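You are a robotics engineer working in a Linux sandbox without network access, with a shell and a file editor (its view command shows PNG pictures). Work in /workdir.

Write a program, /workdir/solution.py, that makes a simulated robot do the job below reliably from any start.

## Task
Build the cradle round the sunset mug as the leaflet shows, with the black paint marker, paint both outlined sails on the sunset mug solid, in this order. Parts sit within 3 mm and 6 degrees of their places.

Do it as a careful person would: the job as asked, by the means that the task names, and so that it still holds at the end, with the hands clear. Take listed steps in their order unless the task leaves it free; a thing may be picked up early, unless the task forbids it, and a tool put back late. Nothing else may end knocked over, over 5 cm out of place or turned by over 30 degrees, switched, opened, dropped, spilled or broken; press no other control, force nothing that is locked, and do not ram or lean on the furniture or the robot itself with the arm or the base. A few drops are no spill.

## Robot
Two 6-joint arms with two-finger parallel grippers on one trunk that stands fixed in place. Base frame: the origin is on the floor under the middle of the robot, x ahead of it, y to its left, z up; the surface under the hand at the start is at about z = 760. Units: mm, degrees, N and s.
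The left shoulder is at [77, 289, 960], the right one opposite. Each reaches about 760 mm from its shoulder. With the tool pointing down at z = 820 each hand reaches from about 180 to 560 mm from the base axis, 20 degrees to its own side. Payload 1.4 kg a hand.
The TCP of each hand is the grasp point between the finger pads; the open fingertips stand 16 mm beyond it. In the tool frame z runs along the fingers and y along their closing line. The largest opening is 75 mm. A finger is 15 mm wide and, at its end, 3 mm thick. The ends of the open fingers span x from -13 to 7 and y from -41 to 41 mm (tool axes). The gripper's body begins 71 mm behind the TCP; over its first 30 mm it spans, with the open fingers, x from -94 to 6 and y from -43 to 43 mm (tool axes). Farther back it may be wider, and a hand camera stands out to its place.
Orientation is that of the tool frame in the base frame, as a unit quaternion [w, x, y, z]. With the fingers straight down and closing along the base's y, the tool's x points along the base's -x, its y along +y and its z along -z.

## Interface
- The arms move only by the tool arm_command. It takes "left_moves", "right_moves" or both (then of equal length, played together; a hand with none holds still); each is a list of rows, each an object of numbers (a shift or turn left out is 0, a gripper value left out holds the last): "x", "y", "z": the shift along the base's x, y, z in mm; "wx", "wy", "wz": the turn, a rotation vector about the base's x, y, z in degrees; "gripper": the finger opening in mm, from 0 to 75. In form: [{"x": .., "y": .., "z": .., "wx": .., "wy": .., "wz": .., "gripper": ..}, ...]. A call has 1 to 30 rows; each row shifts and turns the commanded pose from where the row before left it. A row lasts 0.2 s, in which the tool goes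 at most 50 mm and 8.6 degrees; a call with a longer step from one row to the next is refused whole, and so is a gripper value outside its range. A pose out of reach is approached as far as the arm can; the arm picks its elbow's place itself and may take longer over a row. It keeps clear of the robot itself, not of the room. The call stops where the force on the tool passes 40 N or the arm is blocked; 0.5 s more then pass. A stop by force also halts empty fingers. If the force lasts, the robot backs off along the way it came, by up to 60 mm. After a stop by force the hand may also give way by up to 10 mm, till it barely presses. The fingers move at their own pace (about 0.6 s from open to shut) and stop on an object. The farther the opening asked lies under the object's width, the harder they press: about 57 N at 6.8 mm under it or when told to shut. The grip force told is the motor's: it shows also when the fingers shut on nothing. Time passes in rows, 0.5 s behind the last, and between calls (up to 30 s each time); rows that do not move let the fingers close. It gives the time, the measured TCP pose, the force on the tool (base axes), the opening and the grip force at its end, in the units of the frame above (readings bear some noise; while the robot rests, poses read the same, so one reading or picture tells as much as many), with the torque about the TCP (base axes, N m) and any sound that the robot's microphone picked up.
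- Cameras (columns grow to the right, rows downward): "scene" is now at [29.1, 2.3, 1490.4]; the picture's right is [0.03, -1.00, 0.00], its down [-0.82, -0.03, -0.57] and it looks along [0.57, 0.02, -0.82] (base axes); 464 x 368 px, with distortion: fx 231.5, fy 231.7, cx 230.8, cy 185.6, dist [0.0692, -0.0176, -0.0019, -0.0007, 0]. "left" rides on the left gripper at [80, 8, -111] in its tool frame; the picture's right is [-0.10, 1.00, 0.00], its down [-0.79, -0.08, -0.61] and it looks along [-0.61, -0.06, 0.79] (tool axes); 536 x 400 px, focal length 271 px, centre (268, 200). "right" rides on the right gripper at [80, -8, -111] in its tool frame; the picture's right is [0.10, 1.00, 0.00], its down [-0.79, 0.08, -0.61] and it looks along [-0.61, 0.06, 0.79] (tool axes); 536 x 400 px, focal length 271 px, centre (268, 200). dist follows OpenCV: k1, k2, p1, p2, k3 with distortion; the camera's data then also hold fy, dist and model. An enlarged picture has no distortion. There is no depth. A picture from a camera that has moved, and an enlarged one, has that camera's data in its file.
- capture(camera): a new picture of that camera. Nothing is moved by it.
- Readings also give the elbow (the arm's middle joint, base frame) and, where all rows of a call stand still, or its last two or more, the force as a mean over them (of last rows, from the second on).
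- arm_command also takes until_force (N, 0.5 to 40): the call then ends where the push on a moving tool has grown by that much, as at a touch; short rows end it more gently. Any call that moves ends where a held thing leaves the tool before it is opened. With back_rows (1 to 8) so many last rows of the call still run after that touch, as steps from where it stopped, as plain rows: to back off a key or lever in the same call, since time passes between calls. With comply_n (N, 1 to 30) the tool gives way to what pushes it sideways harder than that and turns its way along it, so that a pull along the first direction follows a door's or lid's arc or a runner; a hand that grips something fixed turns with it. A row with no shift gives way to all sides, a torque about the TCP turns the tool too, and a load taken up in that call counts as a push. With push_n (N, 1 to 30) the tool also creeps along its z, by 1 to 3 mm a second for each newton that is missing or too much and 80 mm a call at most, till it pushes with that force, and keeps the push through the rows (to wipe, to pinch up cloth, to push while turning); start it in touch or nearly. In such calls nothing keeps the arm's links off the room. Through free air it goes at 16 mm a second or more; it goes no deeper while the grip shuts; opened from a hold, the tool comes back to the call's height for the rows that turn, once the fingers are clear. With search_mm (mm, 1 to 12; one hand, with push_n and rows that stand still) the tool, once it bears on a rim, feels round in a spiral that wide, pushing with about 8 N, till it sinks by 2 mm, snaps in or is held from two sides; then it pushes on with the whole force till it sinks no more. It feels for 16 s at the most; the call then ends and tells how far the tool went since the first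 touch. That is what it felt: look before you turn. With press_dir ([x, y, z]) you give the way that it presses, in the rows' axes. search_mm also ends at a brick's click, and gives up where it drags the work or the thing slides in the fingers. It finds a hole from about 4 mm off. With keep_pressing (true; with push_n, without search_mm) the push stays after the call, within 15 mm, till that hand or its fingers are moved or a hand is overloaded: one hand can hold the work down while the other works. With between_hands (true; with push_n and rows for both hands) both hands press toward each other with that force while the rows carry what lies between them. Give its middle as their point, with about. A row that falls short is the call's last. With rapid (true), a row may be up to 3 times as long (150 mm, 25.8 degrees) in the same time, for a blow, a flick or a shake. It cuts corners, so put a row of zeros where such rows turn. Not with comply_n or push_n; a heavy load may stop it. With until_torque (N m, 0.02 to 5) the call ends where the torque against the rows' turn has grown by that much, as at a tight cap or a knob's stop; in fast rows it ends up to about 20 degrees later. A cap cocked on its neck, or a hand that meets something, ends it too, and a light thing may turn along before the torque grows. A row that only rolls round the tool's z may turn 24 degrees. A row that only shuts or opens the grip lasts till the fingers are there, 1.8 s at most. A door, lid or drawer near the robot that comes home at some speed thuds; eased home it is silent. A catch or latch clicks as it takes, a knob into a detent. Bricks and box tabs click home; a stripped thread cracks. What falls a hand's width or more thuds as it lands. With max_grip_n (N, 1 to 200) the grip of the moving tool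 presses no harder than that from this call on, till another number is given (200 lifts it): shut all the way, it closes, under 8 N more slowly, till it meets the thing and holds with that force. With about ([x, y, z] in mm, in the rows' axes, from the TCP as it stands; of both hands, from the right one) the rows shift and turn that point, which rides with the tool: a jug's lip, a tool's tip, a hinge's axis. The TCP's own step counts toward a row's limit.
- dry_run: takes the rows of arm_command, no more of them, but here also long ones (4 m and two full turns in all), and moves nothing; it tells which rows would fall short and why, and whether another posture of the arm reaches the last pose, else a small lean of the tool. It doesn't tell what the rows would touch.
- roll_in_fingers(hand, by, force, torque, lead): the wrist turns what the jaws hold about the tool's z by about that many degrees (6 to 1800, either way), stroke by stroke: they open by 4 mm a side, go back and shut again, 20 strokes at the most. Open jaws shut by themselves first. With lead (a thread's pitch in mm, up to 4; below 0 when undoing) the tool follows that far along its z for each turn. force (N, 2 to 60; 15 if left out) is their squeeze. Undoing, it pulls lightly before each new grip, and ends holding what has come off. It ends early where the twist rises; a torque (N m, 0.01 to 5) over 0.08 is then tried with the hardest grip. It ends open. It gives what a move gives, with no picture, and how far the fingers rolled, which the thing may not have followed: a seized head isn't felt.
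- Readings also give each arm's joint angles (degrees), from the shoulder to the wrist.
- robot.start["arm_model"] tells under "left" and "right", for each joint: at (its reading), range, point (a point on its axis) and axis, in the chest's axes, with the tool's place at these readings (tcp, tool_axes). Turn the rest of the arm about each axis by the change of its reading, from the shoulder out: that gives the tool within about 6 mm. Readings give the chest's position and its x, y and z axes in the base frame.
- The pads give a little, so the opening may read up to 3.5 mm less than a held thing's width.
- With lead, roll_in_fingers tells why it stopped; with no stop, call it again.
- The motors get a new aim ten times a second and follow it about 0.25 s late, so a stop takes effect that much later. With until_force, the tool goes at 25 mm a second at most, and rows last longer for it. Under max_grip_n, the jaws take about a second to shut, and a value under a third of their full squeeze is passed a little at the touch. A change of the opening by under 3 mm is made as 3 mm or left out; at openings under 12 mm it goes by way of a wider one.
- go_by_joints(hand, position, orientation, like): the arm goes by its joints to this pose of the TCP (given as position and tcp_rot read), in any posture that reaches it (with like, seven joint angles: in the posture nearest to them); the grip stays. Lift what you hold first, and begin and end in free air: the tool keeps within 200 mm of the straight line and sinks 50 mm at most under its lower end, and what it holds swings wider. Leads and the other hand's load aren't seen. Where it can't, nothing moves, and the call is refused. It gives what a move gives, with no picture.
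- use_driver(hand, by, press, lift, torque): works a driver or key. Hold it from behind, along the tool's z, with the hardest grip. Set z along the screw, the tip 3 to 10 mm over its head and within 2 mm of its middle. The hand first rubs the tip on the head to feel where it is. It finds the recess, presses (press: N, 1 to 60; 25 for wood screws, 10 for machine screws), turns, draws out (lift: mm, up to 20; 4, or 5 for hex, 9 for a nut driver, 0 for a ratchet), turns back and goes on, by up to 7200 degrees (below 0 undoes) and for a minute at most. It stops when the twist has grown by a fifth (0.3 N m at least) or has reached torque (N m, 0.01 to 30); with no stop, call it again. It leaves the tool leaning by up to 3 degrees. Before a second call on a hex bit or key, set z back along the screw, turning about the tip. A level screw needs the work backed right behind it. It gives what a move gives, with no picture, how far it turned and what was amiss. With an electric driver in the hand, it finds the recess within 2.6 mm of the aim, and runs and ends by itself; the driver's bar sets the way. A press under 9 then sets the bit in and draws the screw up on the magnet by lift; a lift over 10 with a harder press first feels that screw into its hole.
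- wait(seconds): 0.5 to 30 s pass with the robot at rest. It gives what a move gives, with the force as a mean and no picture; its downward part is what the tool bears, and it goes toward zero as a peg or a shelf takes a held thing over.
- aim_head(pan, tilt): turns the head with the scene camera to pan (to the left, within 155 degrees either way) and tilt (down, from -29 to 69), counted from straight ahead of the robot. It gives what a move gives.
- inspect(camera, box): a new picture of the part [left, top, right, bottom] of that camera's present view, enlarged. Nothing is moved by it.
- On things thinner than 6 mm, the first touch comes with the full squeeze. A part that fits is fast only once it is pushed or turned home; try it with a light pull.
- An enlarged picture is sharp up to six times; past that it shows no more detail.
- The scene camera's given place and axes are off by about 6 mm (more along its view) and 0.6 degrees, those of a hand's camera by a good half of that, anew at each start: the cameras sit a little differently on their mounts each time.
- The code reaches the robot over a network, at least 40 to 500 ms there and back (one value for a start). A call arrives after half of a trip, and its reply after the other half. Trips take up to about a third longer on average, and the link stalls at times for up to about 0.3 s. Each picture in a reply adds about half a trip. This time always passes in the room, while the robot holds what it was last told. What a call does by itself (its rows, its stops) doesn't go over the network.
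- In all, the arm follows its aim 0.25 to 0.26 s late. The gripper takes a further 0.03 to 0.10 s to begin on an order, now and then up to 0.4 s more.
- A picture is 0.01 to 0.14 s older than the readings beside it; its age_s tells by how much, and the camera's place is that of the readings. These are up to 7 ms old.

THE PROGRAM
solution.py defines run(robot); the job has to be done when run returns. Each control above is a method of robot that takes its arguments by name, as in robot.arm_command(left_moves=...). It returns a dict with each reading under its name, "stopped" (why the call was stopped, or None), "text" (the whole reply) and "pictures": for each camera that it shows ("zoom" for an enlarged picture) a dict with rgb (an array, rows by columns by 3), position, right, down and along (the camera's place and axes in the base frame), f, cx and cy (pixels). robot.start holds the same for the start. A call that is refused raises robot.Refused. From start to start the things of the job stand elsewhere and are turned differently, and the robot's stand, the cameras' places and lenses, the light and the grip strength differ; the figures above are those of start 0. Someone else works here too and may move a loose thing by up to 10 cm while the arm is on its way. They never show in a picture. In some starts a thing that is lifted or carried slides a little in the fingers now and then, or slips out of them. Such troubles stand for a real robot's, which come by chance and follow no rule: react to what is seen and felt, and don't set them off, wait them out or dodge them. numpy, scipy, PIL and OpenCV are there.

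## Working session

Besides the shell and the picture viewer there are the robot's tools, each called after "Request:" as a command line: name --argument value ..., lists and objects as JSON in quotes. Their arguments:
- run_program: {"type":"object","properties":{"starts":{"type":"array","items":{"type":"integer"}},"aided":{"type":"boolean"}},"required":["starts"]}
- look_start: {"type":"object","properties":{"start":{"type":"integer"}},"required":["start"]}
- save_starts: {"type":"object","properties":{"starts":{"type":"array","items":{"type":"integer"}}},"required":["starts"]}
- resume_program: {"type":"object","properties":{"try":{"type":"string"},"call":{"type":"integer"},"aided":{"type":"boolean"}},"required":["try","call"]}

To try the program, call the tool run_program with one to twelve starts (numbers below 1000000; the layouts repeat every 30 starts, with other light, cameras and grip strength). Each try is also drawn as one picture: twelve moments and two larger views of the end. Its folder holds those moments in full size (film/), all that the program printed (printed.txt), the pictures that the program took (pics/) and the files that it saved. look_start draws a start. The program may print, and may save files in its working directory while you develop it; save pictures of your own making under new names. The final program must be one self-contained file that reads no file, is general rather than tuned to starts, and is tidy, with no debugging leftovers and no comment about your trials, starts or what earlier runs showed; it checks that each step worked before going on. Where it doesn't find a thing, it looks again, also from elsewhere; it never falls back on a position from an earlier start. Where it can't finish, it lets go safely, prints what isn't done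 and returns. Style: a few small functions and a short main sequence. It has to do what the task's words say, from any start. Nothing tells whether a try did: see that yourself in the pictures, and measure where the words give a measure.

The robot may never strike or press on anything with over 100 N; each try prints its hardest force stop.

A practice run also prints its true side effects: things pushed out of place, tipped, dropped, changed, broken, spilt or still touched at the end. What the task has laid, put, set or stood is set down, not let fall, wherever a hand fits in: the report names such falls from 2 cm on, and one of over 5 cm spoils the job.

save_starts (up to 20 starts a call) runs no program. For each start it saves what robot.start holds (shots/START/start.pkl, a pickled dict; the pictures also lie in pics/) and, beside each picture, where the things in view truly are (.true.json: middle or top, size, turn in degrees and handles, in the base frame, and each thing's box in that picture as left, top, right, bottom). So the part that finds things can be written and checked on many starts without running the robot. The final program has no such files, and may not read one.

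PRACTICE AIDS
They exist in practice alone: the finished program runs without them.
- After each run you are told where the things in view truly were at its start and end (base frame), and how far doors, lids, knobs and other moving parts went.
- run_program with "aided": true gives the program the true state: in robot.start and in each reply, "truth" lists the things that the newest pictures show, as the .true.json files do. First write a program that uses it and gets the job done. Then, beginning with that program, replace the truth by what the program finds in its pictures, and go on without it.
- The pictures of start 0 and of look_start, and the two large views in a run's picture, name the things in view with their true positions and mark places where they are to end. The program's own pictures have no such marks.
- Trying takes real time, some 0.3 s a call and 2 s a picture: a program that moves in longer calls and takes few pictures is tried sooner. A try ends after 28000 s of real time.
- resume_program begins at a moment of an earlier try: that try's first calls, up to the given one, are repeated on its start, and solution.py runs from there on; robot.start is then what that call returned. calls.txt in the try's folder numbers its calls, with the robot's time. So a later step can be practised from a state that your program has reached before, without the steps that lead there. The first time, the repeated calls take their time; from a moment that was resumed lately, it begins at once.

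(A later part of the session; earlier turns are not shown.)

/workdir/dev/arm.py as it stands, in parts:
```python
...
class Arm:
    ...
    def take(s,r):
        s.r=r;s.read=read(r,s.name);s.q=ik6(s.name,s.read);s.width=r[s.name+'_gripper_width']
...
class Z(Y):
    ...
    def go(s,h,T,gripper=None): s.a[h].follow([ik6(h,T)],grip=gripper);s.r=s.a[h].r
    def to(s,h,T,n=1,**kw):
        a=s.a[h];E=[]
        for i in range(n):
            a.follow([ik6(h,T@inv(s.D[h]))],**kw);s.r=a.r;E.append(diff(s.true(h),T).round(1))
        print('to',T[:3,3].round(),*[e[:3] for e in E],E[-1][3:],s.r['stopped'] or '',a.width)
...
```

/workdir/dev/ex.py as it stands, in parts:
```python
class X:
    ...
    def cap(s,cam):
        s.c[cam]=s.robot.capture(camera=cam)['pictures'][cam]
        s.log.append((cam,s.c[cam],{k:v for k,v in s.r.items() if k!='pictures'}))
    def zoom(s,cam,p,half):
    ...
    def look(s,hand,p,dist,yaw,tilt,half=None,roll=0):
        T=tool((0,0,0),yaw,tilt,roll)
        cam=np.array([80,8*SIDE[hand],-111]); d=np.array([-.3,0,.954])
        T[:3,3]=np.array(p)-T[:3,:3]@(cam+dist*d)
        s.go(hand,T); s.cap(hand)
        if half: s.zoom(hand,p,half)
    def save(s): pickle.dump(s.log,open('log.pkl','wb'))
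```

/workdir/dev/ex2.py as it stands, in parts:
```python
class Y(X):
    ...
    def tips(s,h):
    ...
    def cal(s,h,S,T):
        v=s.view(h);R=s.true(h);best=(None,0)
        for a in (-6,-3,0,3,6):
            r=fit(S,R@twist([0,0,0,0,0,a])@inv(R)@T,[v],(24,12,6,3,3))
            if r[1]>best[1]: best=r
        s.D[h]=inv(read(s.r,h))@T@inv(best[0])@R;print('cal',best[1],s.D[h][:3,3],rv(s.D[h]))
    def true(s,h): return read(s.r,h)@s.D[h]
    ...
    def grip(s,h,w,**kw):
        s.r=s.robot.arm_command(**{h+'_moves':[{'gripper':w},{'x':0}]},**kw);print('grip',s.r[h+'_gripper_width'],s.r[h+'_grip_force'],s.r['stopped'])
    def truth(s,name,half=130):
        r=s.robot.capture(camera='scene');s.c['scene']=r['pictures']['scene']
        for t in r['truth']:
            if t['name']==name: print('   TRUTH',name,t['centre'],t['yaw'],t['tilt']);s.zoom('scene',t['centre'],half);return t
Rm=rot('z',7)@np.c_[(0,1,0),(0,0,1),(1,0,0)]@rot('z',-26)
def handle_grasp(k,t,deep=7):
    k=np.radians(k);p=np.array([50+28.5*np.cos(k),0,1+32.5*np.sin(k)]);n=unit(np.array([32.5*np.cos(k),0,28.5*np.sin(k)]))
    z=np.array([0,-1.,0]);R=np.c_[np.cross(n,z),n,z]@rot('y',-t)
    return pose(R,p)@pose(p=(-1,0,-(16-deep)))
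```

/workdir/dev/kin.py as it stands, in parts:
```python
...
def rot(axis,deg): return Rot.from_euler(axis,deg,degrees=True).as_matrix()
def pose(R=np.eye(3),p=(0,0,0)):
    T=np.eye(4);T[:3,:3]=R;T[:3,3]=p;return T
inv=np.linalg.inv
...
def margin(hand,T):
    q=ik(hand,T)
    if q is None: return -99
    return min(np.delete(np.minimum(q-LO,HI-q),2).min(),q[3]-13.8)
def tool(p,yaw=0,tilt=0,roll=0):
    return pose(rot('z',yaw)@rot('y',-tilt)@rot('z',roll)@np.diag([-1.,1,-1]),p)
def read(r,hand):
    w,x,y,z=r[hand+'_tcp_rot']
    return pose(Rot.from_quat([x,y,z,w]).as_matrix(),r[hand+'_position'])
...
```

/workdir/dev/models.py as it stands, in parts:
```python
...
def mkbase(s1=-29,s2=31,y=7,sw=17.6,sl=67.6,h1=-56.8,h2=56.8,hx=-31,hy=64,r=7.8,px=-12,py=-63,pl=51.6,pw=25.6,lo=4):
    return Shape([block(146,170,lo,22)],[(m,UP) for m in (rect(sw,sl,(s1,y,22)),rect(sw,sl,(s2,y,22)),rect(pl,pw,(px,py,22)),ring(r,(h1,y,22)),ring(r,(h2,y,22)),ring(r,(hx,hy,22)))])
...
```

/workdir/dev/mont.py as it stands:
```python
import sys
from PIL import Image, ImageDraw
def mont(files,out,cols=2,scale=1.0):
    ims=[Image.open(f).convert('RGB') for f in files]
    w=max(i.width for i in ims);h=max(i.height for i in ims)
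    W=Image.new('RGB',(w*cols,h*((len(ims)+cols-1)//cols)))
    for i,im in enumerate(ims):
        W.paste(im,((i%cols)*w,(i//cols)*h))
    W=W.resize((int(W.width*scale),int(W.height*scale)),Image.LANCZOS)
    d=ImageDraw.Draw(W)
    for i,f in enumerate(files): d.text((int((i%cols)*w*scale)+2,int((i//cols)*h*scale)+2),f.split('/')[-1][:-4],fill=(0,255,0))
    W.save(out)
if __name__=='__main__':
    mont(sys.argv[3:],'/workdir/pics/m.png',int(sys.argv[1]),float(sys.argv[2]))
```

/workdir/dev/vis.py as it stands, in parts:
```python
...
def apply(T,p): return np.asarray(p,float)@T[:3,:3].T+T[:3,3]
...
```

Request:
run_program --starts '[0]' --aided true

```text
start 0: the program ran to its end; ended at 93 s after 58 calls; force stops 0; side effects: none; picture: runs/013_start0/film.png
truly, at the start (base frame, mm): vee block middle [410.0, 102.0, 792.0], turned -88.0 degrees; vee block middle [462.0, 103.0, 792.0], turned -88.0 degrees; stop peg middle [438.0, 25.0, 802.0], turned -88.0 degrees; stop peg middle [439.0, -19.0, 802.0], turned -88.0 degrees; stop peg middle [440.0, -63.0, 802.0], turned -88.0 degrees; hand rest middle [393.0, 14.0, 803.0], turned -161.0 degrees; cork pad middle [368.0, 264.0, 772.0], turned -18.0 degrees; sunset mug middle [590.0, -165.0, 792.0], turned -83.0 degrees; black paint marker middle [454.0, -217.0, 766.0], turned 144.0 degrees; small ware board middle [436.0, 85.0, 770.0], turned -88.0 degrees; wheel head middle [615.0, 150.0, 816.0], turned to -0.0 degrees (shut 0.0, open 360.0); banding wheel middle [615.0, 150.0, 780.0], turned -90.0 degrees; cradle base middle [575.0, -355.0, 771.0], turned -90.0 degrees
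truly, at the end (base frame, mm): vee block middle [410.0, 102.0, 792.0], turned -88.0 degrees; vee block middle [462.0, 103.0, 792.0], turned -88.0 degrees; stop peg middle [438.0, 25.0, 802.0], turned -88.0 degrees; stop peg middle [439.0, -19.0, 802.0], turned -88.0 degrees; stop peg middle [440.0, -63.0, 802.0], turned -88.0 degrees; hand rest middle [393.0, 14.0, 803.0], turned -161.0 degrees; cork pad middle [368.0, 264.0, 772.0], turned -18.0 degrees; sunset mug middle [604.0, -157.0, 792.0], turned -73.0 degrees; black paint marker middle [454.0, -217.0, 766.0], turned 144.0 degrees; small ware board middle [436.0, 85.0, 770.0], turned -88.0 degrees; wheel head middle [615.0, 150.0, 816.0], turned to -0.0 degrees (shut 0.0, open 360.0); brush water jar middle [755.0, 15.0, 808.0], turned -90.0 degrees; banding wheel middle [615.0, 150.0, 780.0], turned -90.0 degrees; cradle base middle [575.0, -355.0, 771.0], turned -90.0 degrees; mixing cup middle [810.0, -100.0, 781.0], turned -90.0 degrees; stirring stick middle [782.0, -220.0, 761.0], turned -84.0 degrees
truly, parts that move: wheel head turns from 0 (shut) to 360 (open) degrees: -0 at the start, -0 to -0 on the way, -0 at the end
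cam off [-3.37  0.82  4.09]
to [ 330. -191.  843.] [-0.   4.2 -1.3] [-0.6  2.2 -1.5] [-2.6  0.3  0. ] [-0.2  0.4  0.4]  75.0
to [ 339. -204.  848.] [3.1 3.1 3. ] [ 1.2 -0.   1.2] [ 1.3 -0.1  1.3] [ 0.  -0.2  0. ]  75.0
to [ 337. -202.  851.] [-1.2 -1.8 -1.5] [-0.4 -1.5  1.3] [-0.2 -0.1  1. ] [ 0.  -0.1 -0.1]  75.0
to [ 321. -195.  851.] [ 0.7 -0.6 -0.3] [-2.   0.7 -0.6] [3.  2.3 2.6] [ 0.1 -0.4 -0.1]  75.0
to [ 327. -194.  846.] [-1.7  0.7 -0.1] [-0.9  1.1  0. ] [-1.   1.  -0.1] [-0.1  0.1  0.1]  75.0
[[-0.19 -0.32 -0.3   0.02  0.05 -0.33]
 [-0.18 -0.32  0.11 -0.3  -0.06  0.04]
 [-0.15 -0.56  0.55 -0.54  0.17 -0.19]
 [-0.28 -0.55  0.14  0.01  0.23 -0.19]
 [-0.34 -0.05 -0.02 -0.27  0.07 -0.25]
 [-0.25 -0.1   0.18 -0.41  0.08 -0.27]] [-0.06 -0.67 -0.09  0.01 -0.17  0.11  0.17  0.5   0.44  0.18  0.39  0.31]
cal 0.9746835443037974 [ 1.43  0.48 -4.61] [ 1.47 -0.2  -1.38]
to [ 572. -113.  866.] [ 0.7 -0.3 -0.1] [ 0.2 -0.2  0.3]  26.4
to [ 560. -107.  797.] [1.4 0.6 3.2] [-0.7 -0.8 -1.6] [-0.2  0.2  0. ]  26.4
to [ 572. -113.  776.] [-8.7  4.3  6.3] [-0.8  1.5  0.8]  26.4
grip 8.4 14.9 None
grip 8.4 15.0 None
   TRUTH sunset mug [603.0, -159.0, 792.0] -72.0 90
to [ 573. -111.  815.] [ 0.3 -0.5 -4. ] [-0.8  0.3  0.4]  8.6
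   TRUTH sunset mug [606.0, -165.0, 799.0] -71.0 90
   TRUTH sunset mug [606.0, -165.0, 799.0] -71.0 90
to [ 573. -110.  855.] [-3.4 -0.5 -9. ] [-0.6  0.9  0.3]  7.7
   TRUTH sunset mug [600.0, -154.0, 810.0] -71.0 85
   TRUTH sunset mug [600.0, -154.0, 810.0] -71.0 85
to [ 573. -111.  815.] [1.3 0.2 4.9] [-0.1 -0.4  0.1]  7.9
to [ 573. -111.  780.] [0.4 4.7 4.7] [ 0.5 -0.2  0.4]  6.6
grip 26.4 0.1 None
   TRUTH sunset mug [604.0, -157.0, 792.0] -73.0 90
to [523. -89. 863.] [ 1.3  0.7 -4.5] [-0.   0.2 -0.1]  26.4
```

```bash
cd /workdir; ls runs/013_start0/pics | grep png | tr '\n' ' '; python3 dev/mont.py 4 0.7 $(ls runs/013_start0/pics/*.png | grep -v scene | tail -12)
```

```text
000_left.png 000_right.png 000_scene.png 002_right.png 030_right.png 031_right.png 037_right.png 041_right.png 042_scene.png 043_zoom.png 045_right.png 046_scene.png 047_zoom.png 050_right.png 051_scene.png 052_zoom.png 054_right.png 055_scene.png 056_zoom.png 059_right.png 060_scene.png 061_zoom.png 066_scene.png 067_zoom.png 
```

View /workdir/pics/m.png

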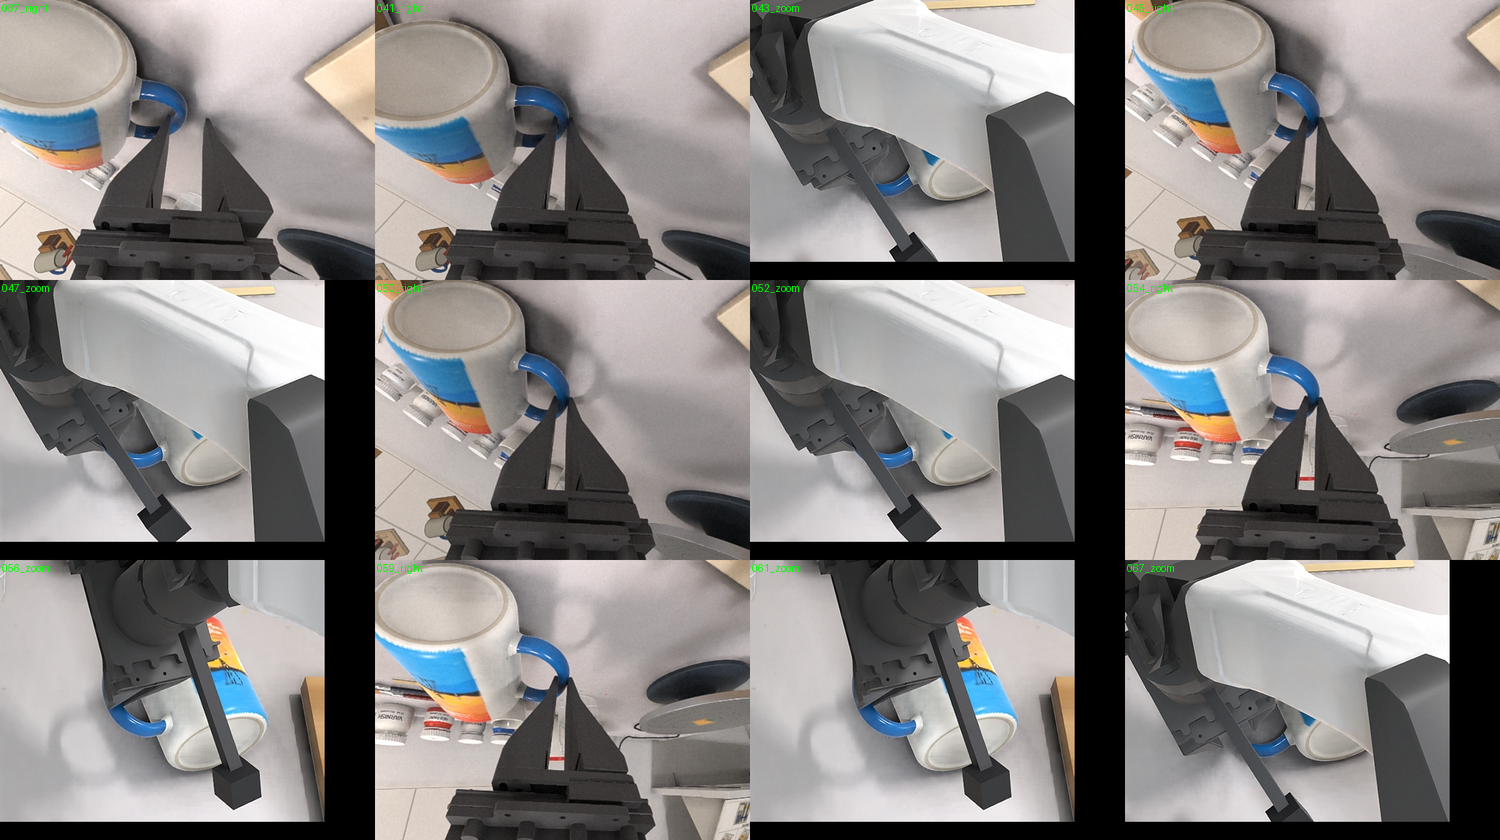

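```bash
cd /workdir; python3 -c "
import pickle
for c,p,r in pickle.load(open('runs/013_start0/log.pkl','rb')): print(c,r['clock'],r['right_gripper_width'],r['right_grip_force'],r['right_wrist_force'],r['right_wrist_torque'],r['right_position'])
"; sed -n 30,50p runs/013_start0/calls.txt | cut -c1-250
```

```text
right 2.1 75.0 0.0 [4.8, -0.3, 0.9] [0.04, 0.05, -0.11] [298.8, -353.9, 879.2]
right 28.2 75.0 0.0 [-8.4, 2.3, -0.4] [-0.04, 0.03, -0.12] [517.5, -363.6, 907.0]
right 28.2 75.0 0.0 [-8.4, 2.3, -0.4] [-0.04, 0.03, -0.12] [517.5, -363.6, 907.0]
right 35.8 26.4 0.1 [-12.4, -5.0, 6.1] [0.07, 0.01, -0.05] [567.0, -109.1, 778.9]
right 39.9 8.4 15.0 [-1.4, -0.9, 2.7] [-0.01, 0.16, -0.04] [576.7, -111.7, 776.8]
scene 39.9 8.4 15.0 [-1.4, -0.9, 2.7] [-0.01, 0.16, -0.04] [576.7, -111.7, 776.8]
right 44.1 8.6 56.9 [4.7, 3.9, -5.1] [0.17, 0.02, -0.02] [577.0, -112.2, 807.8]
scene 44.1 8.6 56.9 [4.7, 3.9, -5.1] [0.17, 0.02, -0.02] [577.0, -112.2, 807.8]
right 61.2 8.6 57.1 [4.7, 2.3, -4.7] [0.14, 0.02, -0.03] [577.0, -112.2, 807.8]
scene 61.2 8.6 57.1 [4.7, 2.3, -4.7] [0.14, 0.02, -0.03] [577.0, -112.2, 807.8]
right 64.8 7.7 54.4 [3.3, 1.2, -4.4] [0.03, 0.12, 0.02] [573.0, -109.9, 842.7]
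scene 64.8 7.7 54.4 [3.3, 1.2, -4.4] [0.03, 0.12, 0.02] [573.0, -109.9, 842.7]
right 81.9 7.7 54.4 [6.9, 3.4, -3.2] [0.06, 0.1, -0.01] [573.1, -110.0, 842.9]
scene 81.9 7.7 54.4 [6.9, 3.4, -3.2] [0.06, 0.1, -0.01] [573.1, -110.0, 842.9]
scene 89.5 26.4 0.1 [0.4, 1.5, 3.8] [0.1, 0.08, 0.07] [577.2, -107.8, 779.3]
30 35.8 s arm_command
31 36.1 s capture
32 38.7 s arm_command
33 39.9 s arm_command
34 40.2 s capture
35 40.6 s capture
36 41.0 s inspect
37 44.1 s arm_command
38 44.4 s capture
39 44.8 s capture
40 45.2 s inspect
41 61.2 s wait
42 61.4 s capture
43 61.8 s capture
44 62.3 s inspect
45 64.8 s arm_command
46 65.1 s capture
47 65.5 s capture
48 66.0 s inspect
49 81.9 s wait
50 82.2 s capture
```

```bash
cd /workdir/dev; cat > e_paint.py <<'E'
up=lambda d:pose(p=(0,0,d))
def run(robot):
    x=Z(robot);h='right';a=x.a[h]
    x.go(h,tool((300,-350,880),0,0));x.tips(h)
    x.look(h,(575,-355,780),260,15,25)
    x.cal(h,mkbase(),pose(p=(575,-355,760)))
    G=tool((454,-217,776),54)
    x.to(h,up(40)@G,2,grip=30);x.cap(h)
    x.to(h,G,1,mm=8,free=False,push=(0,0,-1,0,0,0));x.grip(h,0);a.take(x.r);x.cap(h)
    x.to(h,up(30)@G)
    G=tool((420,-250,776),-96)
    x.to(h,up(30)@G);x.to(h,G,mm=8,free=False);x.grip(h,30);a.take(x.r);x.to(h,up(50)@G)
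    t=x.truth('black paint marker')
    d=np.radians(t['yaw']-90);d=np.array([np.cos(d),np.sin(d),0])
    G=tool(np.array(t['centre'])+15*d-(0,0,6),t['yaw']+90,-28)@pose(p=(5.5,0,-16))
    x.to(h,up(30)@G,2);x.cap(h)
    x.to(h,G,1,mm=8,free=False,push=(0,0,-1,0,0,0));x.grip(h,0);a.take(x.r);x.cap(h)
    tip=apply(inv(x.true(h)),np.array(t['centre'])+62*d);print('tip',tip)
    x.to(h,up(140)@G)
    def at(p): return tool(p,14,25)@pose(p=-tip)
    def shot(): x.cap(h);x.zoom(h,apply(read(x.r,h),tip),32)
    c=np.array((590,-165,792))-21*Rm[:,0]+(0,0,41);ax=np.array([np.cos(.24),np.sin(.24),0]);lat=np.cross((0,0,1),ax)
    x.to(h,at(c+(0,0,40)));x.to(h,at(c+(0,0,12)),2);shot()
    for k,(dz,f) in enumerate(((0,0),(-3,0),(-3,1.5))):
        p=c+ax*(-22)+lat*(k-1)*5
        x.to(h,at(p+(0,0,12)),1)
        x.to(h,at(p+(0,0,dz)),1,mm=3,free=False,push=(0,0,-f,0,0,0));shot()
        x.to(h,at(p+25*ax+(0,0,dz)),1,mm=2,free=False,push=(0,0,-f,0,0,0));shot()
        x.to(h,at(p+25*ax+(0,0,15)),1,mm=5,free=False);shot()
    x.truth('sunset mug')
    x.save()
E
cat kin.py vis.py models.py ex.py ex2.py arm.py e_paint.py > ../solution.py
```

```text
(no output)
```

Request:
run_program --starts '[0]' --aided true

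```text
start 0: the program crashed; ended at 38 s after 25 calls; force stops 0; side effects: none; picture: runs/014_start0/film.png
truly, at the start (base frame, mm): vee block middle [410.0, 102.0, 792.0], turned -88.0 degrees; vee block middle [462.0, 103.0, 792.0], turned -88.0 degrees; stop peg middle [438.0, 25.0, 802.0], turned -88.0 degrees; stop peg middle [439.0, -19.0, 802.0], turned -88.0 degrees; stop peg middle [440.0, -63.0, 802.0], turned -88.0 degrees; hand rest middle [393.0, 14.0, 803.0], turned -161.0 degrees; cork pad middle [368.0, 264.0, 772.0], turned -18.0 degrees; sunset mug middle [590.0, -165.0, 792.0], turned -83.0 degrees; black paint marker middle [454.0, -217.0, 766.0], turned 144.0 degrees; small ware board middle [436.0, 85.0, 770.0], turned -88.0 degrees; wheel head middle [615.0, 150.0, 816.0], turned to -0.0 degrees (shut 0.0, open 360.0); banding wheel middle [615.0, 150.0, 780.0], turned -90.0 degrees; cradle base middle [575.0, -355.0, 771.0], turned -90.0 degrees
truly, at the end (base frame, mm): vee block middle [410.0, 102.0, 792.0], turned -88.0 degrees; vee block middle [462.0, 103.0, 792.0], turned -88.0 degrees; stop peg middle [438.0, 25.0, 802.0], turned -88.0 degrees; stop peg middle [439.0, -19.0, 802.0], turned -88.0 degrees; stop peg middle [440.0, -63.0, 802.0], turned -88.0 degrees; hand rest middle [393.0, 14.0, 803.0], turned -161.0 degrees; cork pad middle [368.0, 264.0, 772.0], turned -18.0 degrees; sunset mug middle [590.0, -165.0, 792.0], turned -83.0 degrees; black paint marker middle [417.0, -246.0, 900.0], turned -6.0 degrees; nib of the black marker middle [410.0, -310.0, 899.0], slid to -0.0 (shut 0.0, open 3.0); cradle base middle [575.0, -355.0, 771.0], turned -90.0 degrees; small ware board middle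 [436.0, 85.0, 770.0], turned -88.0 degrees; wheel head middle [615.0, 150.0, 816.0], turned to -0.0 degrees (shut 0.0, open 360.0); banding wheel middle [615.0, 150.0, 780.0], turned -90.0 degrees; cap of the grey marker middle [670.0, -507.0, 770.0], turned -50.0 degrees; grey paint marker middle [711.0, -472.0, 770.0], turned -50.0 degrees
truly, parts that move: wheel head turns from 0 (shut) to 360 (open) degrees: -0 at the start, -0 to -0 on the way, -0 at the end; nib of the black marker slides from 0 (shut) to 3 (open) mm: -0 at the start, -0 to -0 on the way, -0 at the end
cam off [-3.37  0.82  4.09]
cal 0.9747634069400631 [ 2.12 -1.63 -5.18] [ 1.49 -0.18 -1.14]
to [ 454. -217.  816.] [1.5 1.2 2.9] [0.9 0.7 0. ] [0.2 0.2 0.1]  30.4
to [ 454. -217.  776.] [-1.5  1.2  3.9] [0.1 0.1 0.3]  30.4
grip 11.2 57.0 None
to [ 454. -217.  806.] [-4.7 -0.4 -5.4] [-0.4  1.4  0. ]  11.2
to [ 420. -250.  806.] [-2.9  1.7  1.2] [-0.2 -0.   0.7]  11.2
to [ 420. -250.  776.] [-2.5  0.1  4.5] [ 0.3  0.6 -0.1]  11.2
grip 30.4 0.1 None
to [ 420. -250.  826.] [1.1 0.4 1.3] [ 0.3 -0.8 -0.1]  30.4
   TRUTH black paint marker [418.0, -249.0, 766.0] -6.0 90
to [ 417. -261.  807.] [ 1.2  0.4 -1. ] [-0.8 -0.5 -1.3] [-0.1  0.5  0.2]  30.4
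to [ 417. -261.  777.] [-0.9  0.1  4.6] [-0.2 -0.1  0. ]  30.4
grip 11.7 57.0 None
tip [35.74 -4.92 36.5 ]
to [ 417. -261.  917.] [-0.5 -0.1 -0.7] [0.  0.1 0.1]  11.7
Traceback (most recent call last):
  File "solution.py", line 317, in run
    x.to(h,at(c+(0,0,40)));x.to(h,at(c+(0,0,12)),2);shot()
    ~~~~^^^^^^^^^^^^^^^^^^
  File "solution.py", line 292, in to
    a.follow([ik6(h,T@inv(s.D[h]))],**kw);s.r=a.r;E.append(diff(s.true(h),T).round(1))
    ~~~~~~~~^^^^^^^^^^^^^^^^^^^^^^^^^^^^^
  File "solution.py", line 271, in follow
    J=jac(h,q7((q+g)/2));d=J@(g-q)
                ~^~
TypeError: unsupported operand type(s) for +: 'float' and 'NoneType'
```

```bash
cd /workdir/dev; sed -i 's/tool(p,14,25)/tool(p,14,40)/' e_paint.py; cat kin.py vis.py models.py ex.py ex2.py arm.py e_paint.py > ../solution.py; python3 -c "
exec(open('kin.py').read());print(margin('right',tool((600,-186,935),14,40)))"
```

```text
56.87786094406016
```

Request:
run_program --starts '[0]' --aided true

```text
start 0: the program ran to its end; ended at 76 s after 62 calls; force stops 0; side effects: none; picture: runs/015_start0/film.png
truly, at the start (base frame, mm): vee block middle [410.0, 102.0, 792.0], turned -88.0 degrees; vee block middle [462.0, 103.0, 792.0], turned -88.0 degrees; stop peg middle [438.0, 25.0, 802.0], turned -88.0 degrees; stop peg middle [439.0, -19.0, 802.0], turned -88.0 degrees; stop peg middle [440.0, -63.0, 802.0], turned -88.0 degrees; hand rest middle [393.0, 14.0, 803.0], turned -161.0 degrees; cork pad middle [368.0, 264.0, 772.0], turned -18.0 degrees; sunset mug middle [590.0, -165.0, 792.0], turned -83.0 degrees; black paint marker middle [454.0, -217.0, 766.0], turned 144.0 degrees; small ware board middle [436.0, 85.0, 770.0], turned -88.0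 degrees; wheel head middle [615.0, 150.0, 816.0], turned to -0.0 degrees (shut 0.0, open 360.0); banding wheel middle [615.0, 150.0, 780.0], turned -90.0 degrees; cradle base middle [575.0, -355.0, 771.0], turned -90.0 degrees
truly, at the end (base frame, mm): vee block middle [410.0, 102.0, 792.0], turned -88.0 degrees; vee block middle [462.0, 103.0, 792.0], turned -88.0 degrees; stop peg middle [438.0, 25.0, 802.0], turned -88.0 degrees; stop peg middle [439.0, -19.0, 802.0], turned -88.0 degrees; stop peg middle [440.0, -63.0, 802.0], turned -88.0 degrees; hand rest middle [393.0, 14.0, 803.0], turned -161.0 degrees; cork pad middle [368.0, 264.0, 772.0], turned -18.0 degrees; sunset mug middle [590.0, -165.0, 792.0], turned -83.0 degrees; black paint marker middle [610.0, -168.0, 910.0], turned -79.0 degrees; nib of the black marker middle [588.0, -174.0, 850.0], slid to -0.0 (shut 0.0, open 3.0); cradle base middle [575.0, -355.0, 771.0], turned -90.0 degrees; stirring stick middle [782.0, -220.0, 761.0], turned -84.0 degrees; small ware board middle [436.0, 85.0, 770.0], turned -88.0 degrees; mixing cup middle [810.0, -100.0, 781.0], turned -90.0 degrees; brush water jar middle [755.0, 15.0, 808.0], turned -90.0 degrees; flat paint brush middle [812.0, -246.0, 764.0], turned -92.0 degrees
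truly, parts that move: wheel head turns from 0 (shut) to 360 (open) degrees: -0 at the start, -0 to -0 on the way, -0 at the end; nib of the black marker slides from 0 (shut) to 3 (open) mm: -0 at the start, -0 to 2.5 on the way, -0 at the end
cam off [-3.44  0.8   4.31]
cal 0.98125 [ 2.32 -1.55 -5.47] [ 1.51 -0.17 -1.16]
to [ 454. -217.  816.] [1.  0.5 1. ] [-1.7 -0.8 -3.5] [ 0.1  0.4 -0. ]  30.4
to [ 454. -217.  776.] [-1.3  0.8  4.1] [0.1 0.1 0.1]  30.4
grip 11.4 57.0 None
to [ 454. -217.  806.] [-0.7  0.9 -0.8] [-0.2  0.4  0. ]  11.4
to [ 420. -250.  806.] [-0.7  1.7  0.6] [-0.  -0.3  0.5]  11.4
to [ 420. -250.  776.] [-1.3 -0.7  4.9] [-0.   0.1 -0.1]  11.4
grip 30.4 0.0 None
to [ 420. -250.  826.] [1.5 0.2 1.8] [-0.1 -0.7 -0.1]  30.4
   TRUTH black paint marker [419.0, -249.0, 766.0] -6.0 90
to [ 418. -261.  807.] [ 1.4  1.1 -0.1] [0.8 0.5 0.3] [ 0.1 -0.1 -0.1]  30.4
to [ 418. -261.  777.] [-0.4 -0.2  5.2] [-0.1  0.2  0.2]  30.4
grip 11.7 56.8 None
tip [35.39 -3.44 37.12]
to [ 418. -261.  917.] [-0.2 -0.3 -0.7] [-0.3  0.1  0.3]  11.7
to [ 595. -180.  933.] [-1.4  0.  -0.8] [0.1 0.8 0. ]  11.7
to [ 595. -180.  905.] [-1.3 -0.2  2. ] [-0.7 -0.8  0.3] [-0.2  0.5  0. ]  11.7
to [ 574. -190.  905.] [ 1.4 -0.6 -2.6] [-0.4  0.3  0.2]  11.7
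to [ 574. -190.  893.] [2.4 0.9 6.8] [ 0.3 -1.1  0.1]  11.4
to [ 599. -184.  893.] [0.6 1.4 6.3] [ 0.4 -1.3 -0.1]  11.4
to [ 599. -184.  908.] [ 0.5  0.7 -0.1] [ 0.2 -0.5 -0. ]  11.7
to [ 573. -185.  905.] [-0.5  1.1 -0.8] [-0.2  0.1  0. ]  11.7
to [ 573. -185.  890.] [2.4 0.2 8. ] [ 0.3 -0.9 -0.2]  11.4
to [ 598. -179.  890.] [1.1 1.1 8.3] [ 0.4 -0.9  0.1]  11.4
to [ 598. -179.  908.] [-0.5 -0.3 -2.9] [ 0.  -0.1 -0.1]  11.7
to [ 572. -180.  905.] [ 0.5  0.2 -0.6] [ 0.  -0.1 -0.2]  11.7
to [ 572. -180.  890.] [-1.8 -0.3  5.4] [ 0.1  0.1 -0. ]  11.4
to [ 596. -174.  890.] [-7.  -2.6  6. ] [-0.6  1.   0. ]  11.4
to [ 596. -174.  908.] [-2.6 -0.7 -3.4] [0.1 0.5 0.2]  11.7
   TRUTH sunset mug [590.0, -165.0, 792.0] -83.0 90
```

```bash
cd /workdir; python3 dev/mont.py 4 0.8 $(ls runs/015_start0/pics/*zoom.png | tail -11) $(ls runs/015_start0/pics/*right.png | tail -1)
```

```text
(no output)
```

View /workdir/pics/m.png

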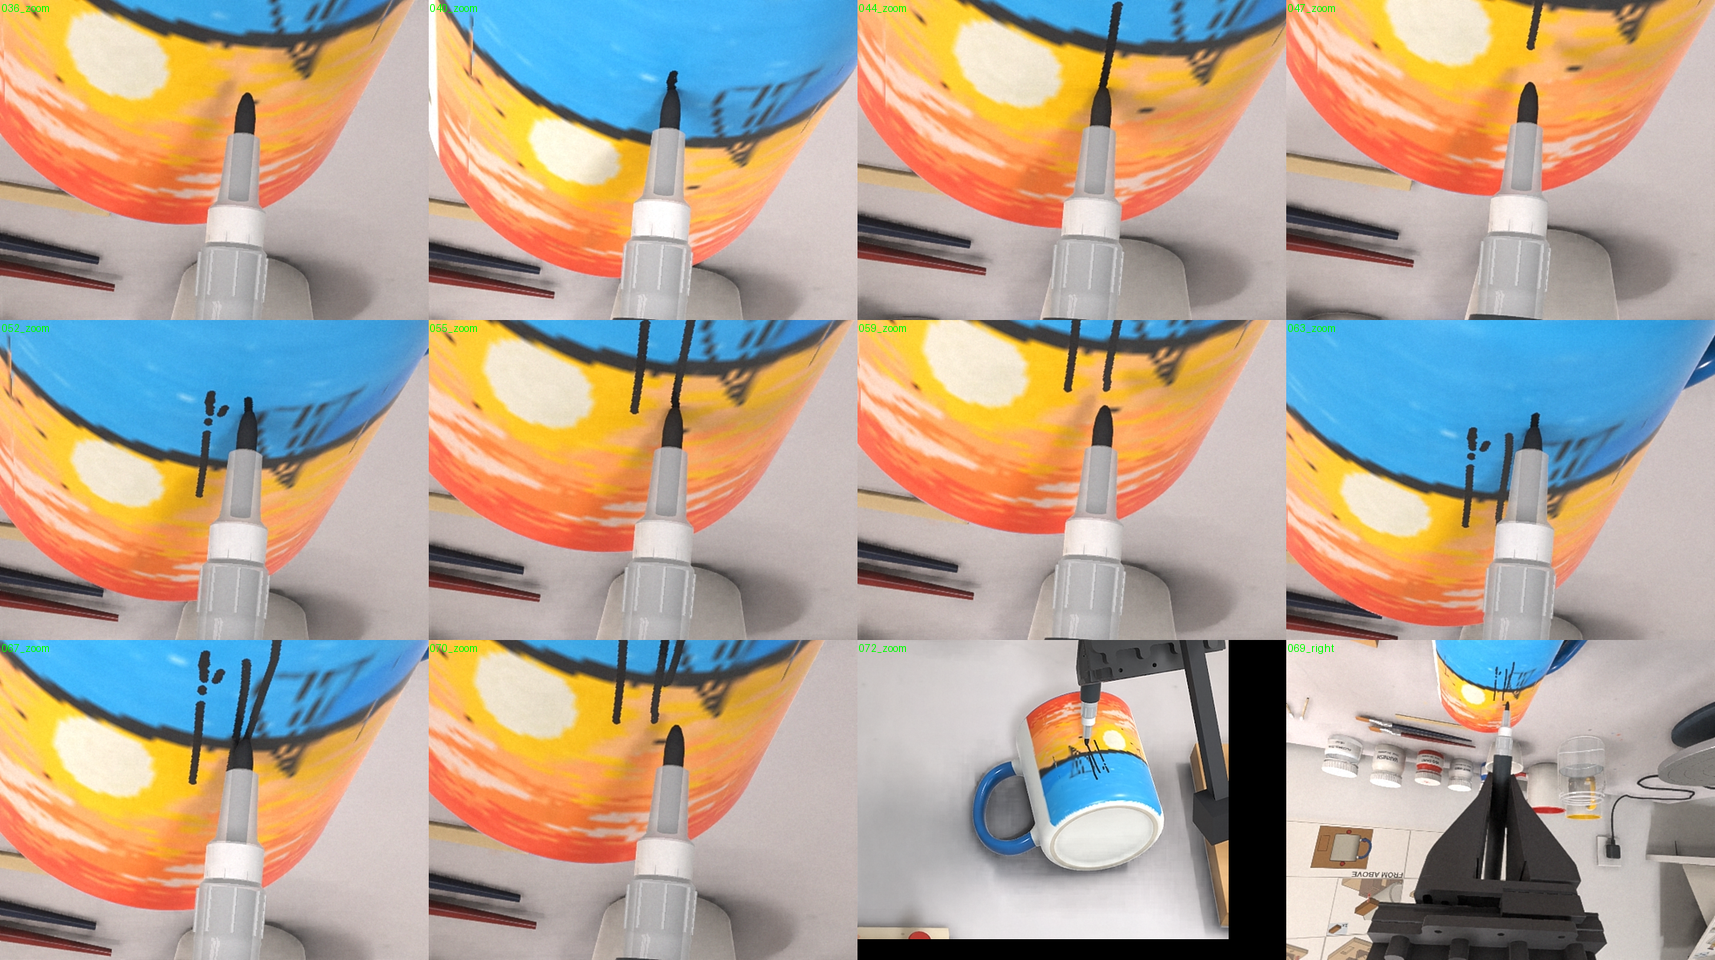

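```bash
cd /workdir/dev
cat > e_mug.py <<'E'
up=lambda d:pose(p=(0,0,d))
def run(robot):
    x=Z(robot);h='right';a=x.a[h]
    x.go(h,tool((300,-350,880),0,0));x.tips(h);x.off[h]-=(-2.3,0,4)
    for w in (75,40,12,0):
        x.grip(h,w);x.cap(h)
        for sg in (-1,1): x.zoom(h,apply(read(x.r,h),(0,sg*w/2,10)),25)
    x.look(h,(575,-355,780),260,15,25)
    x.cal(h,mkbase(),pose(p=(575,-355,760)))
    def mug():
        t=x.truth('sunset mug');R=rot('z',t['yaw']+83)@Rm
        return pose(R,np.array(t['centre'])-21*R[:,0])
    def take(Tm,k,t):
        G=Tm@handle_grasp(k,t,7)
        x.to(h,G@pose(p=(0,0,-80)),grip=24)
        x.to(h,G@pose(p=(0,0,-22)),2,mm=15);x.cap(h)
        x.to(h,G@pose(p=(0,0,-3)),1,mm=6,free=False,push=(0,0,-1,0,0,0));x.cap(h)
        x.grip(h,13);a.take(x.r)
        x.to(h,up(-3)@x.true(h),1,mm=6,free=False,push=(0,0,-2,0,0,0))
        x.grip(h,0);x.cap(h);x.zoom(h,apply(read(x.r,h),(0,0,10)),25);a.take(x.r)
        return x.true(h)
    G=take(mug(),-15,29)
    x.to(h,pose(p=(-130,-110,6))@G if 0 else pose(p=(-60,0,6))@G,mm=10,free=False)
    G=x.true(h);x.to(h,up(-6)@G,free=False);x.grip(h,22);a.take(x.r);x.to(h,G@pose(p=(0,0,-60)),mm=15)
    Tm=mug();G=take(Tm,-5,12)
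    c=Tm[:3,3]-G[:3,3];w=np.r_[0,0,3,np.cross(c,(0,0,3))]
    x.to(h,up(55)@G,1,mm=5,free=False,push=w);x.cap(h);x.truth('sunset mug')
    x.r=robot.wait(seconds=15);x.truth('sunset mug')
    G2=up(45)@Tm@pose(rot('z',30))@inv(Tm)@G
    x.to(h,G2,1,mm=8,deg=4,free=False,push=w);x.cap(h);x.truth('sunset mug')
    x.r=robot.wait(seconds=15);x.cap(h);x.truth('sunset mug')
    x.to(h,up(45)@G,1,mm=8,deg=4,free=False,push=w)
    x.to(h,G,1,mm=5,free=False);x.grip(h,26);x.truth('sunset mug')
    x.to(h,G@pose(p=(0,0,-100)),mm=15)
    x.save()
E
cat kin.py vis.py models.py ex.py ex2.py arm.py e_mug.py > ../solution.py; python3 - <<'E'
exec(open('../solution.py').read())
Tm=pose(Rm,np.array((535,-165,792))-21*Rm[:,0])
G=Tm@handle_grasp(-5,12,7);print([margin('right',A) for A in (G,G@pose(p=(0,0,-100)),up(55)@G,up(45)@Tm@pose(rot('z',30))@inv(Tm)@G)])
E
```

```text
[np.float64(8.767868329244152), -99, -99, np.float64(24.88286505293447)]
```

Request:
run_program --starts '[0]' --aided true

```text
start 0: the program crashed; ended at 37 s after 40 calls; force stops 0; side effects: none; picture: runs/016_start0/film.png
truly, at the start (base frame, mm): vee block middle [410.0, 102.0, 792.0], turned -88.0 degrees; vee block middle [462.0, 103.0, 792.0], turned -88.0 degrees; stop peg middle [438.0, 25.0, 802.0], turned -88.0 degrees; stop peg middle [439.0, -19.0, 802.0], turned -88.0 degrees; stop peg middle [440.0, -63.0, 802.0], turned -88.0 degrees; hand rest middle [393.0, 14.0, 803.0], turned -161.0 degrees; cork pad middle [368.0, 264.0, 772.0], turned -18.0 degrees; sunset mug middle [590.0, -165.0, 792.0], turned -83.0 degrees; black paint marker middle [454.0, -217.0, 766.0], turned 144.0 degrees; small ware board middle [436.0, 85.0, 770.0], turned -88.0 degrees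; wheel head middle [615.0, 150.0, 816.0], turned to -0.0 degrees (shut 0.0, open 360.0); banding wheel middle [615.0, 150.0, 780.0], turned -90.0 degrees; cradle base middle [575.0, -355.0, 771.0], turned -90.0 degrees
truly, at the end (base frame, mm): vee block middle [410.0, 102.0, 792.0], turned -88.0 degrees; vee block middle [462.0, 103.0, 792.0], turned -88.0 degrees; stop peg middle [438.0, 25.0, 802.0], turned -88.0 degrees; stop peg middle [439.0, -19.0, 802.0], turned -88.0 degrees; stop peg middle [440.0, -63.0, 802.0], turned -88.0 degrees; hand rest middle [393.0, 14.0, 803.0], turned -161.0 degrees; cork pad middle [368.0, 264.0, 772.0], turned -18.0 degrees; sunset mug middle [534.0, -165.0, 792.0], turned -81.0 degrees; black paint marker middle [454.0, -217.0, 766.0], turned 144.0 degrees; nib of the black marker middle [492.0, -164.0, 766.0], slid to -0.0 (shut 0.0, open 3.0); small ware board middle [436.0, 85.0, 770.0], turned -88.0 degrees; cradle base middle [575.0, -355.0, 771.0], turned -90.0 degrees; wheel head middle [615.0, 150.0, 816.0], turned to -0.0 degrees (shut 0.0, open 360.0); banding wheel middle [615.0, 150.0, 780.0], turned -90.0 degrees; brush water jar middle [755.0, 15.0, 808.0], turned -90.0 degrees; stirring stick middle [782.0, -220.0, 761.0], turned -84.0 degrees
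truly, parts that move: wheel head turns from 0 (shut) to 360 (open) degrees: -0 at the start, -0 to -0 on the way, -0 at the end; nib of the black marker slides from 0 (shut) to 3 (open) mm: -0 at the start, -0 to -0 on the way, -0 at the end
cam off [-3.44  0.8   4.31]
grip 75.0 0.1 None
grip 40.0 0.1 None
grip 12.1 0.0 None
grip 0.0 43.9 None
cal 0.9749216300940439 [-0.16 -1.51 -1.4 ] [ 1.5  -0.19 -1.17]
   TRUTH sunset mug [590.0, -165.0, 792.0] -83.0 90
to [532. -95. 842.] [2.8 0.8 3.3] [ 0.8 -0.3  0.1]  24.0
to [ 562. -108.  793.] [-2.2  1.3  1. ] [1.4 0.8 0.9] [-0.3 -0.1 -0. ]  24.0
to [ 571. -112.  778.] [-5.6  1.4  2.9] [-0.4  0.8  0.5]  24.0
grip 13.0 0.0 None
to [ 568. -114.  778.] [-0.6 -0.3 -0.1] [-0.2  0.1  0.3]  13.0
grip 8.1 56.9 None
to [ 508. -115.  784.] [ 1.7  0.3 -4.5] [ 0.6  0.  -0.1]  8.1
to [ 510. -114.  774.] [-0.1  0.2  4.7] [-0.2 -0.4 -0.1]  8.1
grip 22.0 0.0 None
to [ 480. -101.  830.] [ 2.3  0.4 -1.4] [ 0.4 -0.5 -0.1]  22.0
   TRUTH sunset mug [534.0, -165.0, 792.0] -81.0 90
Traceback (most recent call last):
  File "solution.py", line 319, in run
    Tm=mug();G=take(Tm,-5,12)
               ~~~~^^^^^^^^^^
  File "solution.py", line 309, in take
    x.to(h,G@pose(p=(0,0,-80)),grip=24)
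    ~~~~^^^^^^^^^^^^^^^^^^^^^^^^^^^^^^^
  File "solution.py", line 292, in to
    a.follow([ik6(h,T@inv(s.D[h]))],**kw);s.r=a.r;E.append(diff(s.true(h),T).round(1))
    ~~~~~~~~^^^^^^^^^^^^^^^^^^^^^^^^^^^^^
  File "solution.py", line 271, in follow
    J=jac(h,q7((q+g)/2));d=J@(g-q)
                ~^~
TypeError: unsupported operand type(s) for +: 'float' and 'NoneType'
```

```bash
cd /workdir; ls runs/016_start0/pics/*.png | xargs -n1 basename | tr '\n' ' '; python3 dev/mont.py 4 0.8 $(ls runs/016_start0/pics/*zoom.png | sed -n '1,2p;5p;7p') $(ls runs/016_start0/pics/*.png | grep -v scene| tail -5 | head -4)
```

```text
000_left.png 000_right.png 000_scene.png 002_right.png 004_right.png 005_zoom.png 006_zoom.png 009_right.png 010_zoom.png 011_zoom.png 013_right.png 014_zoom.png 015_zoom.png 018_right.png 019_zoom.png 020_zoom.png 022_right.png 023_right.png 024_scene.png 025_zoom.png 030_right.png 032_right.png 037_right.png 038_zoom.png 044_scene.png 045_zoom.png 
```

View /workdir/pics/m.png

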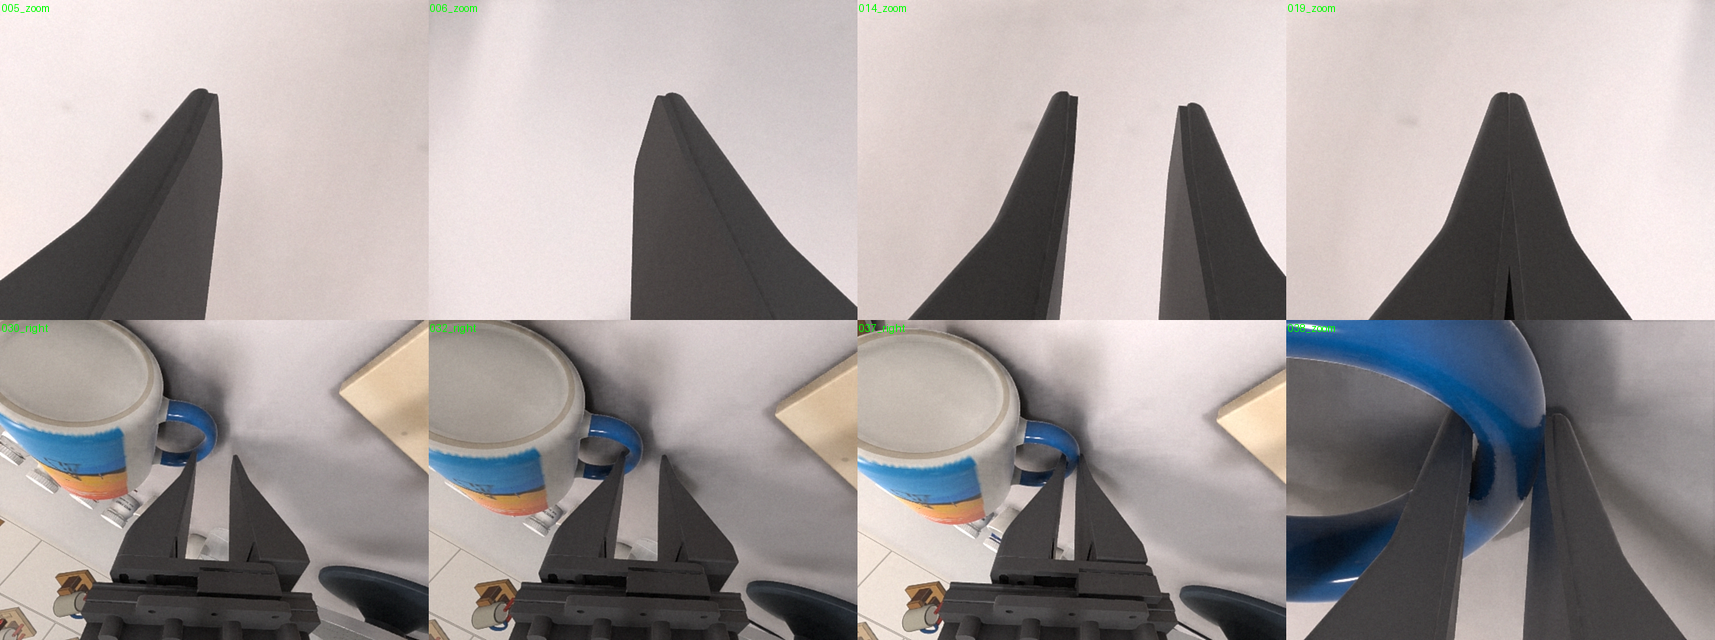

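```bash
cd /workdir/dev; cp -r ../runs/016_start0/pics ../pics/tips0; python3 - <<'E'
s=open('e_mug.py').read()
s=s[:s.index("    for w in (75")]+s[s.index("    x.look("):s.index("    G=take(mug(),-15,29)")]+'''    for k,t,dx in ((-15,29,-60),(-5,19,0),(-35,20,0)):
        Tm=mug();G=take(Tm,k,t)
        c=Tm[:3,3]-G[:3,3];w=np.r_[0,0,3,np.cross(c,(0,0,3))]
        x.to(h,up(45)@G,1,mm=5,free=False,push=w);x.cap(h);x.truth('sunset mug')
        G2=up(35)@Tm@pose(rot('z',30))@inv(Tm)@G
        x.to(h,G2,1,mm=8,deg=4,free=False,push=w);x.cap(h);x.truth('sunset mug')
        x.r=robot.wait(seconds=10);x.cap(h);x.truth('sunset mug')
        G=pose(p=(dx,0,0))@G
        x.to(h,up(35)@G,1,mm=8,deg=4,free=False,push=w)
        x.to(h,G,1,mm=5,free=False);x.grip(h,22);a.take(x.r)
        x.to(h,G@pose(p=(0,0,-60)),mm=15)
        x.save()
'''
open('e_mug.py','w').write(s)
E
cat kin.py vis.py models.py ex.py ex2.py arm.py e_mug.py > ../solution.py; python3 - <<'E'
exec(open('../solution.py').read())
Tm=pose(Rm,np.array((535,-165,792))-21*Rm[:,0])
G=Tm@handle_grasp(-5,19,7);print([margin('right',A) for A in (G,G@pose(p=(0,0,-100)),up(55)@G,up(45)@Tm@pose(rot('z',30))@inv(Tm)@G)])
E
```

```text
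[np.float64(36.70596776704633), np.float64(20.659749290526733), np.float64(27.539569362349553), np.float64(40.34963308557184)]
```

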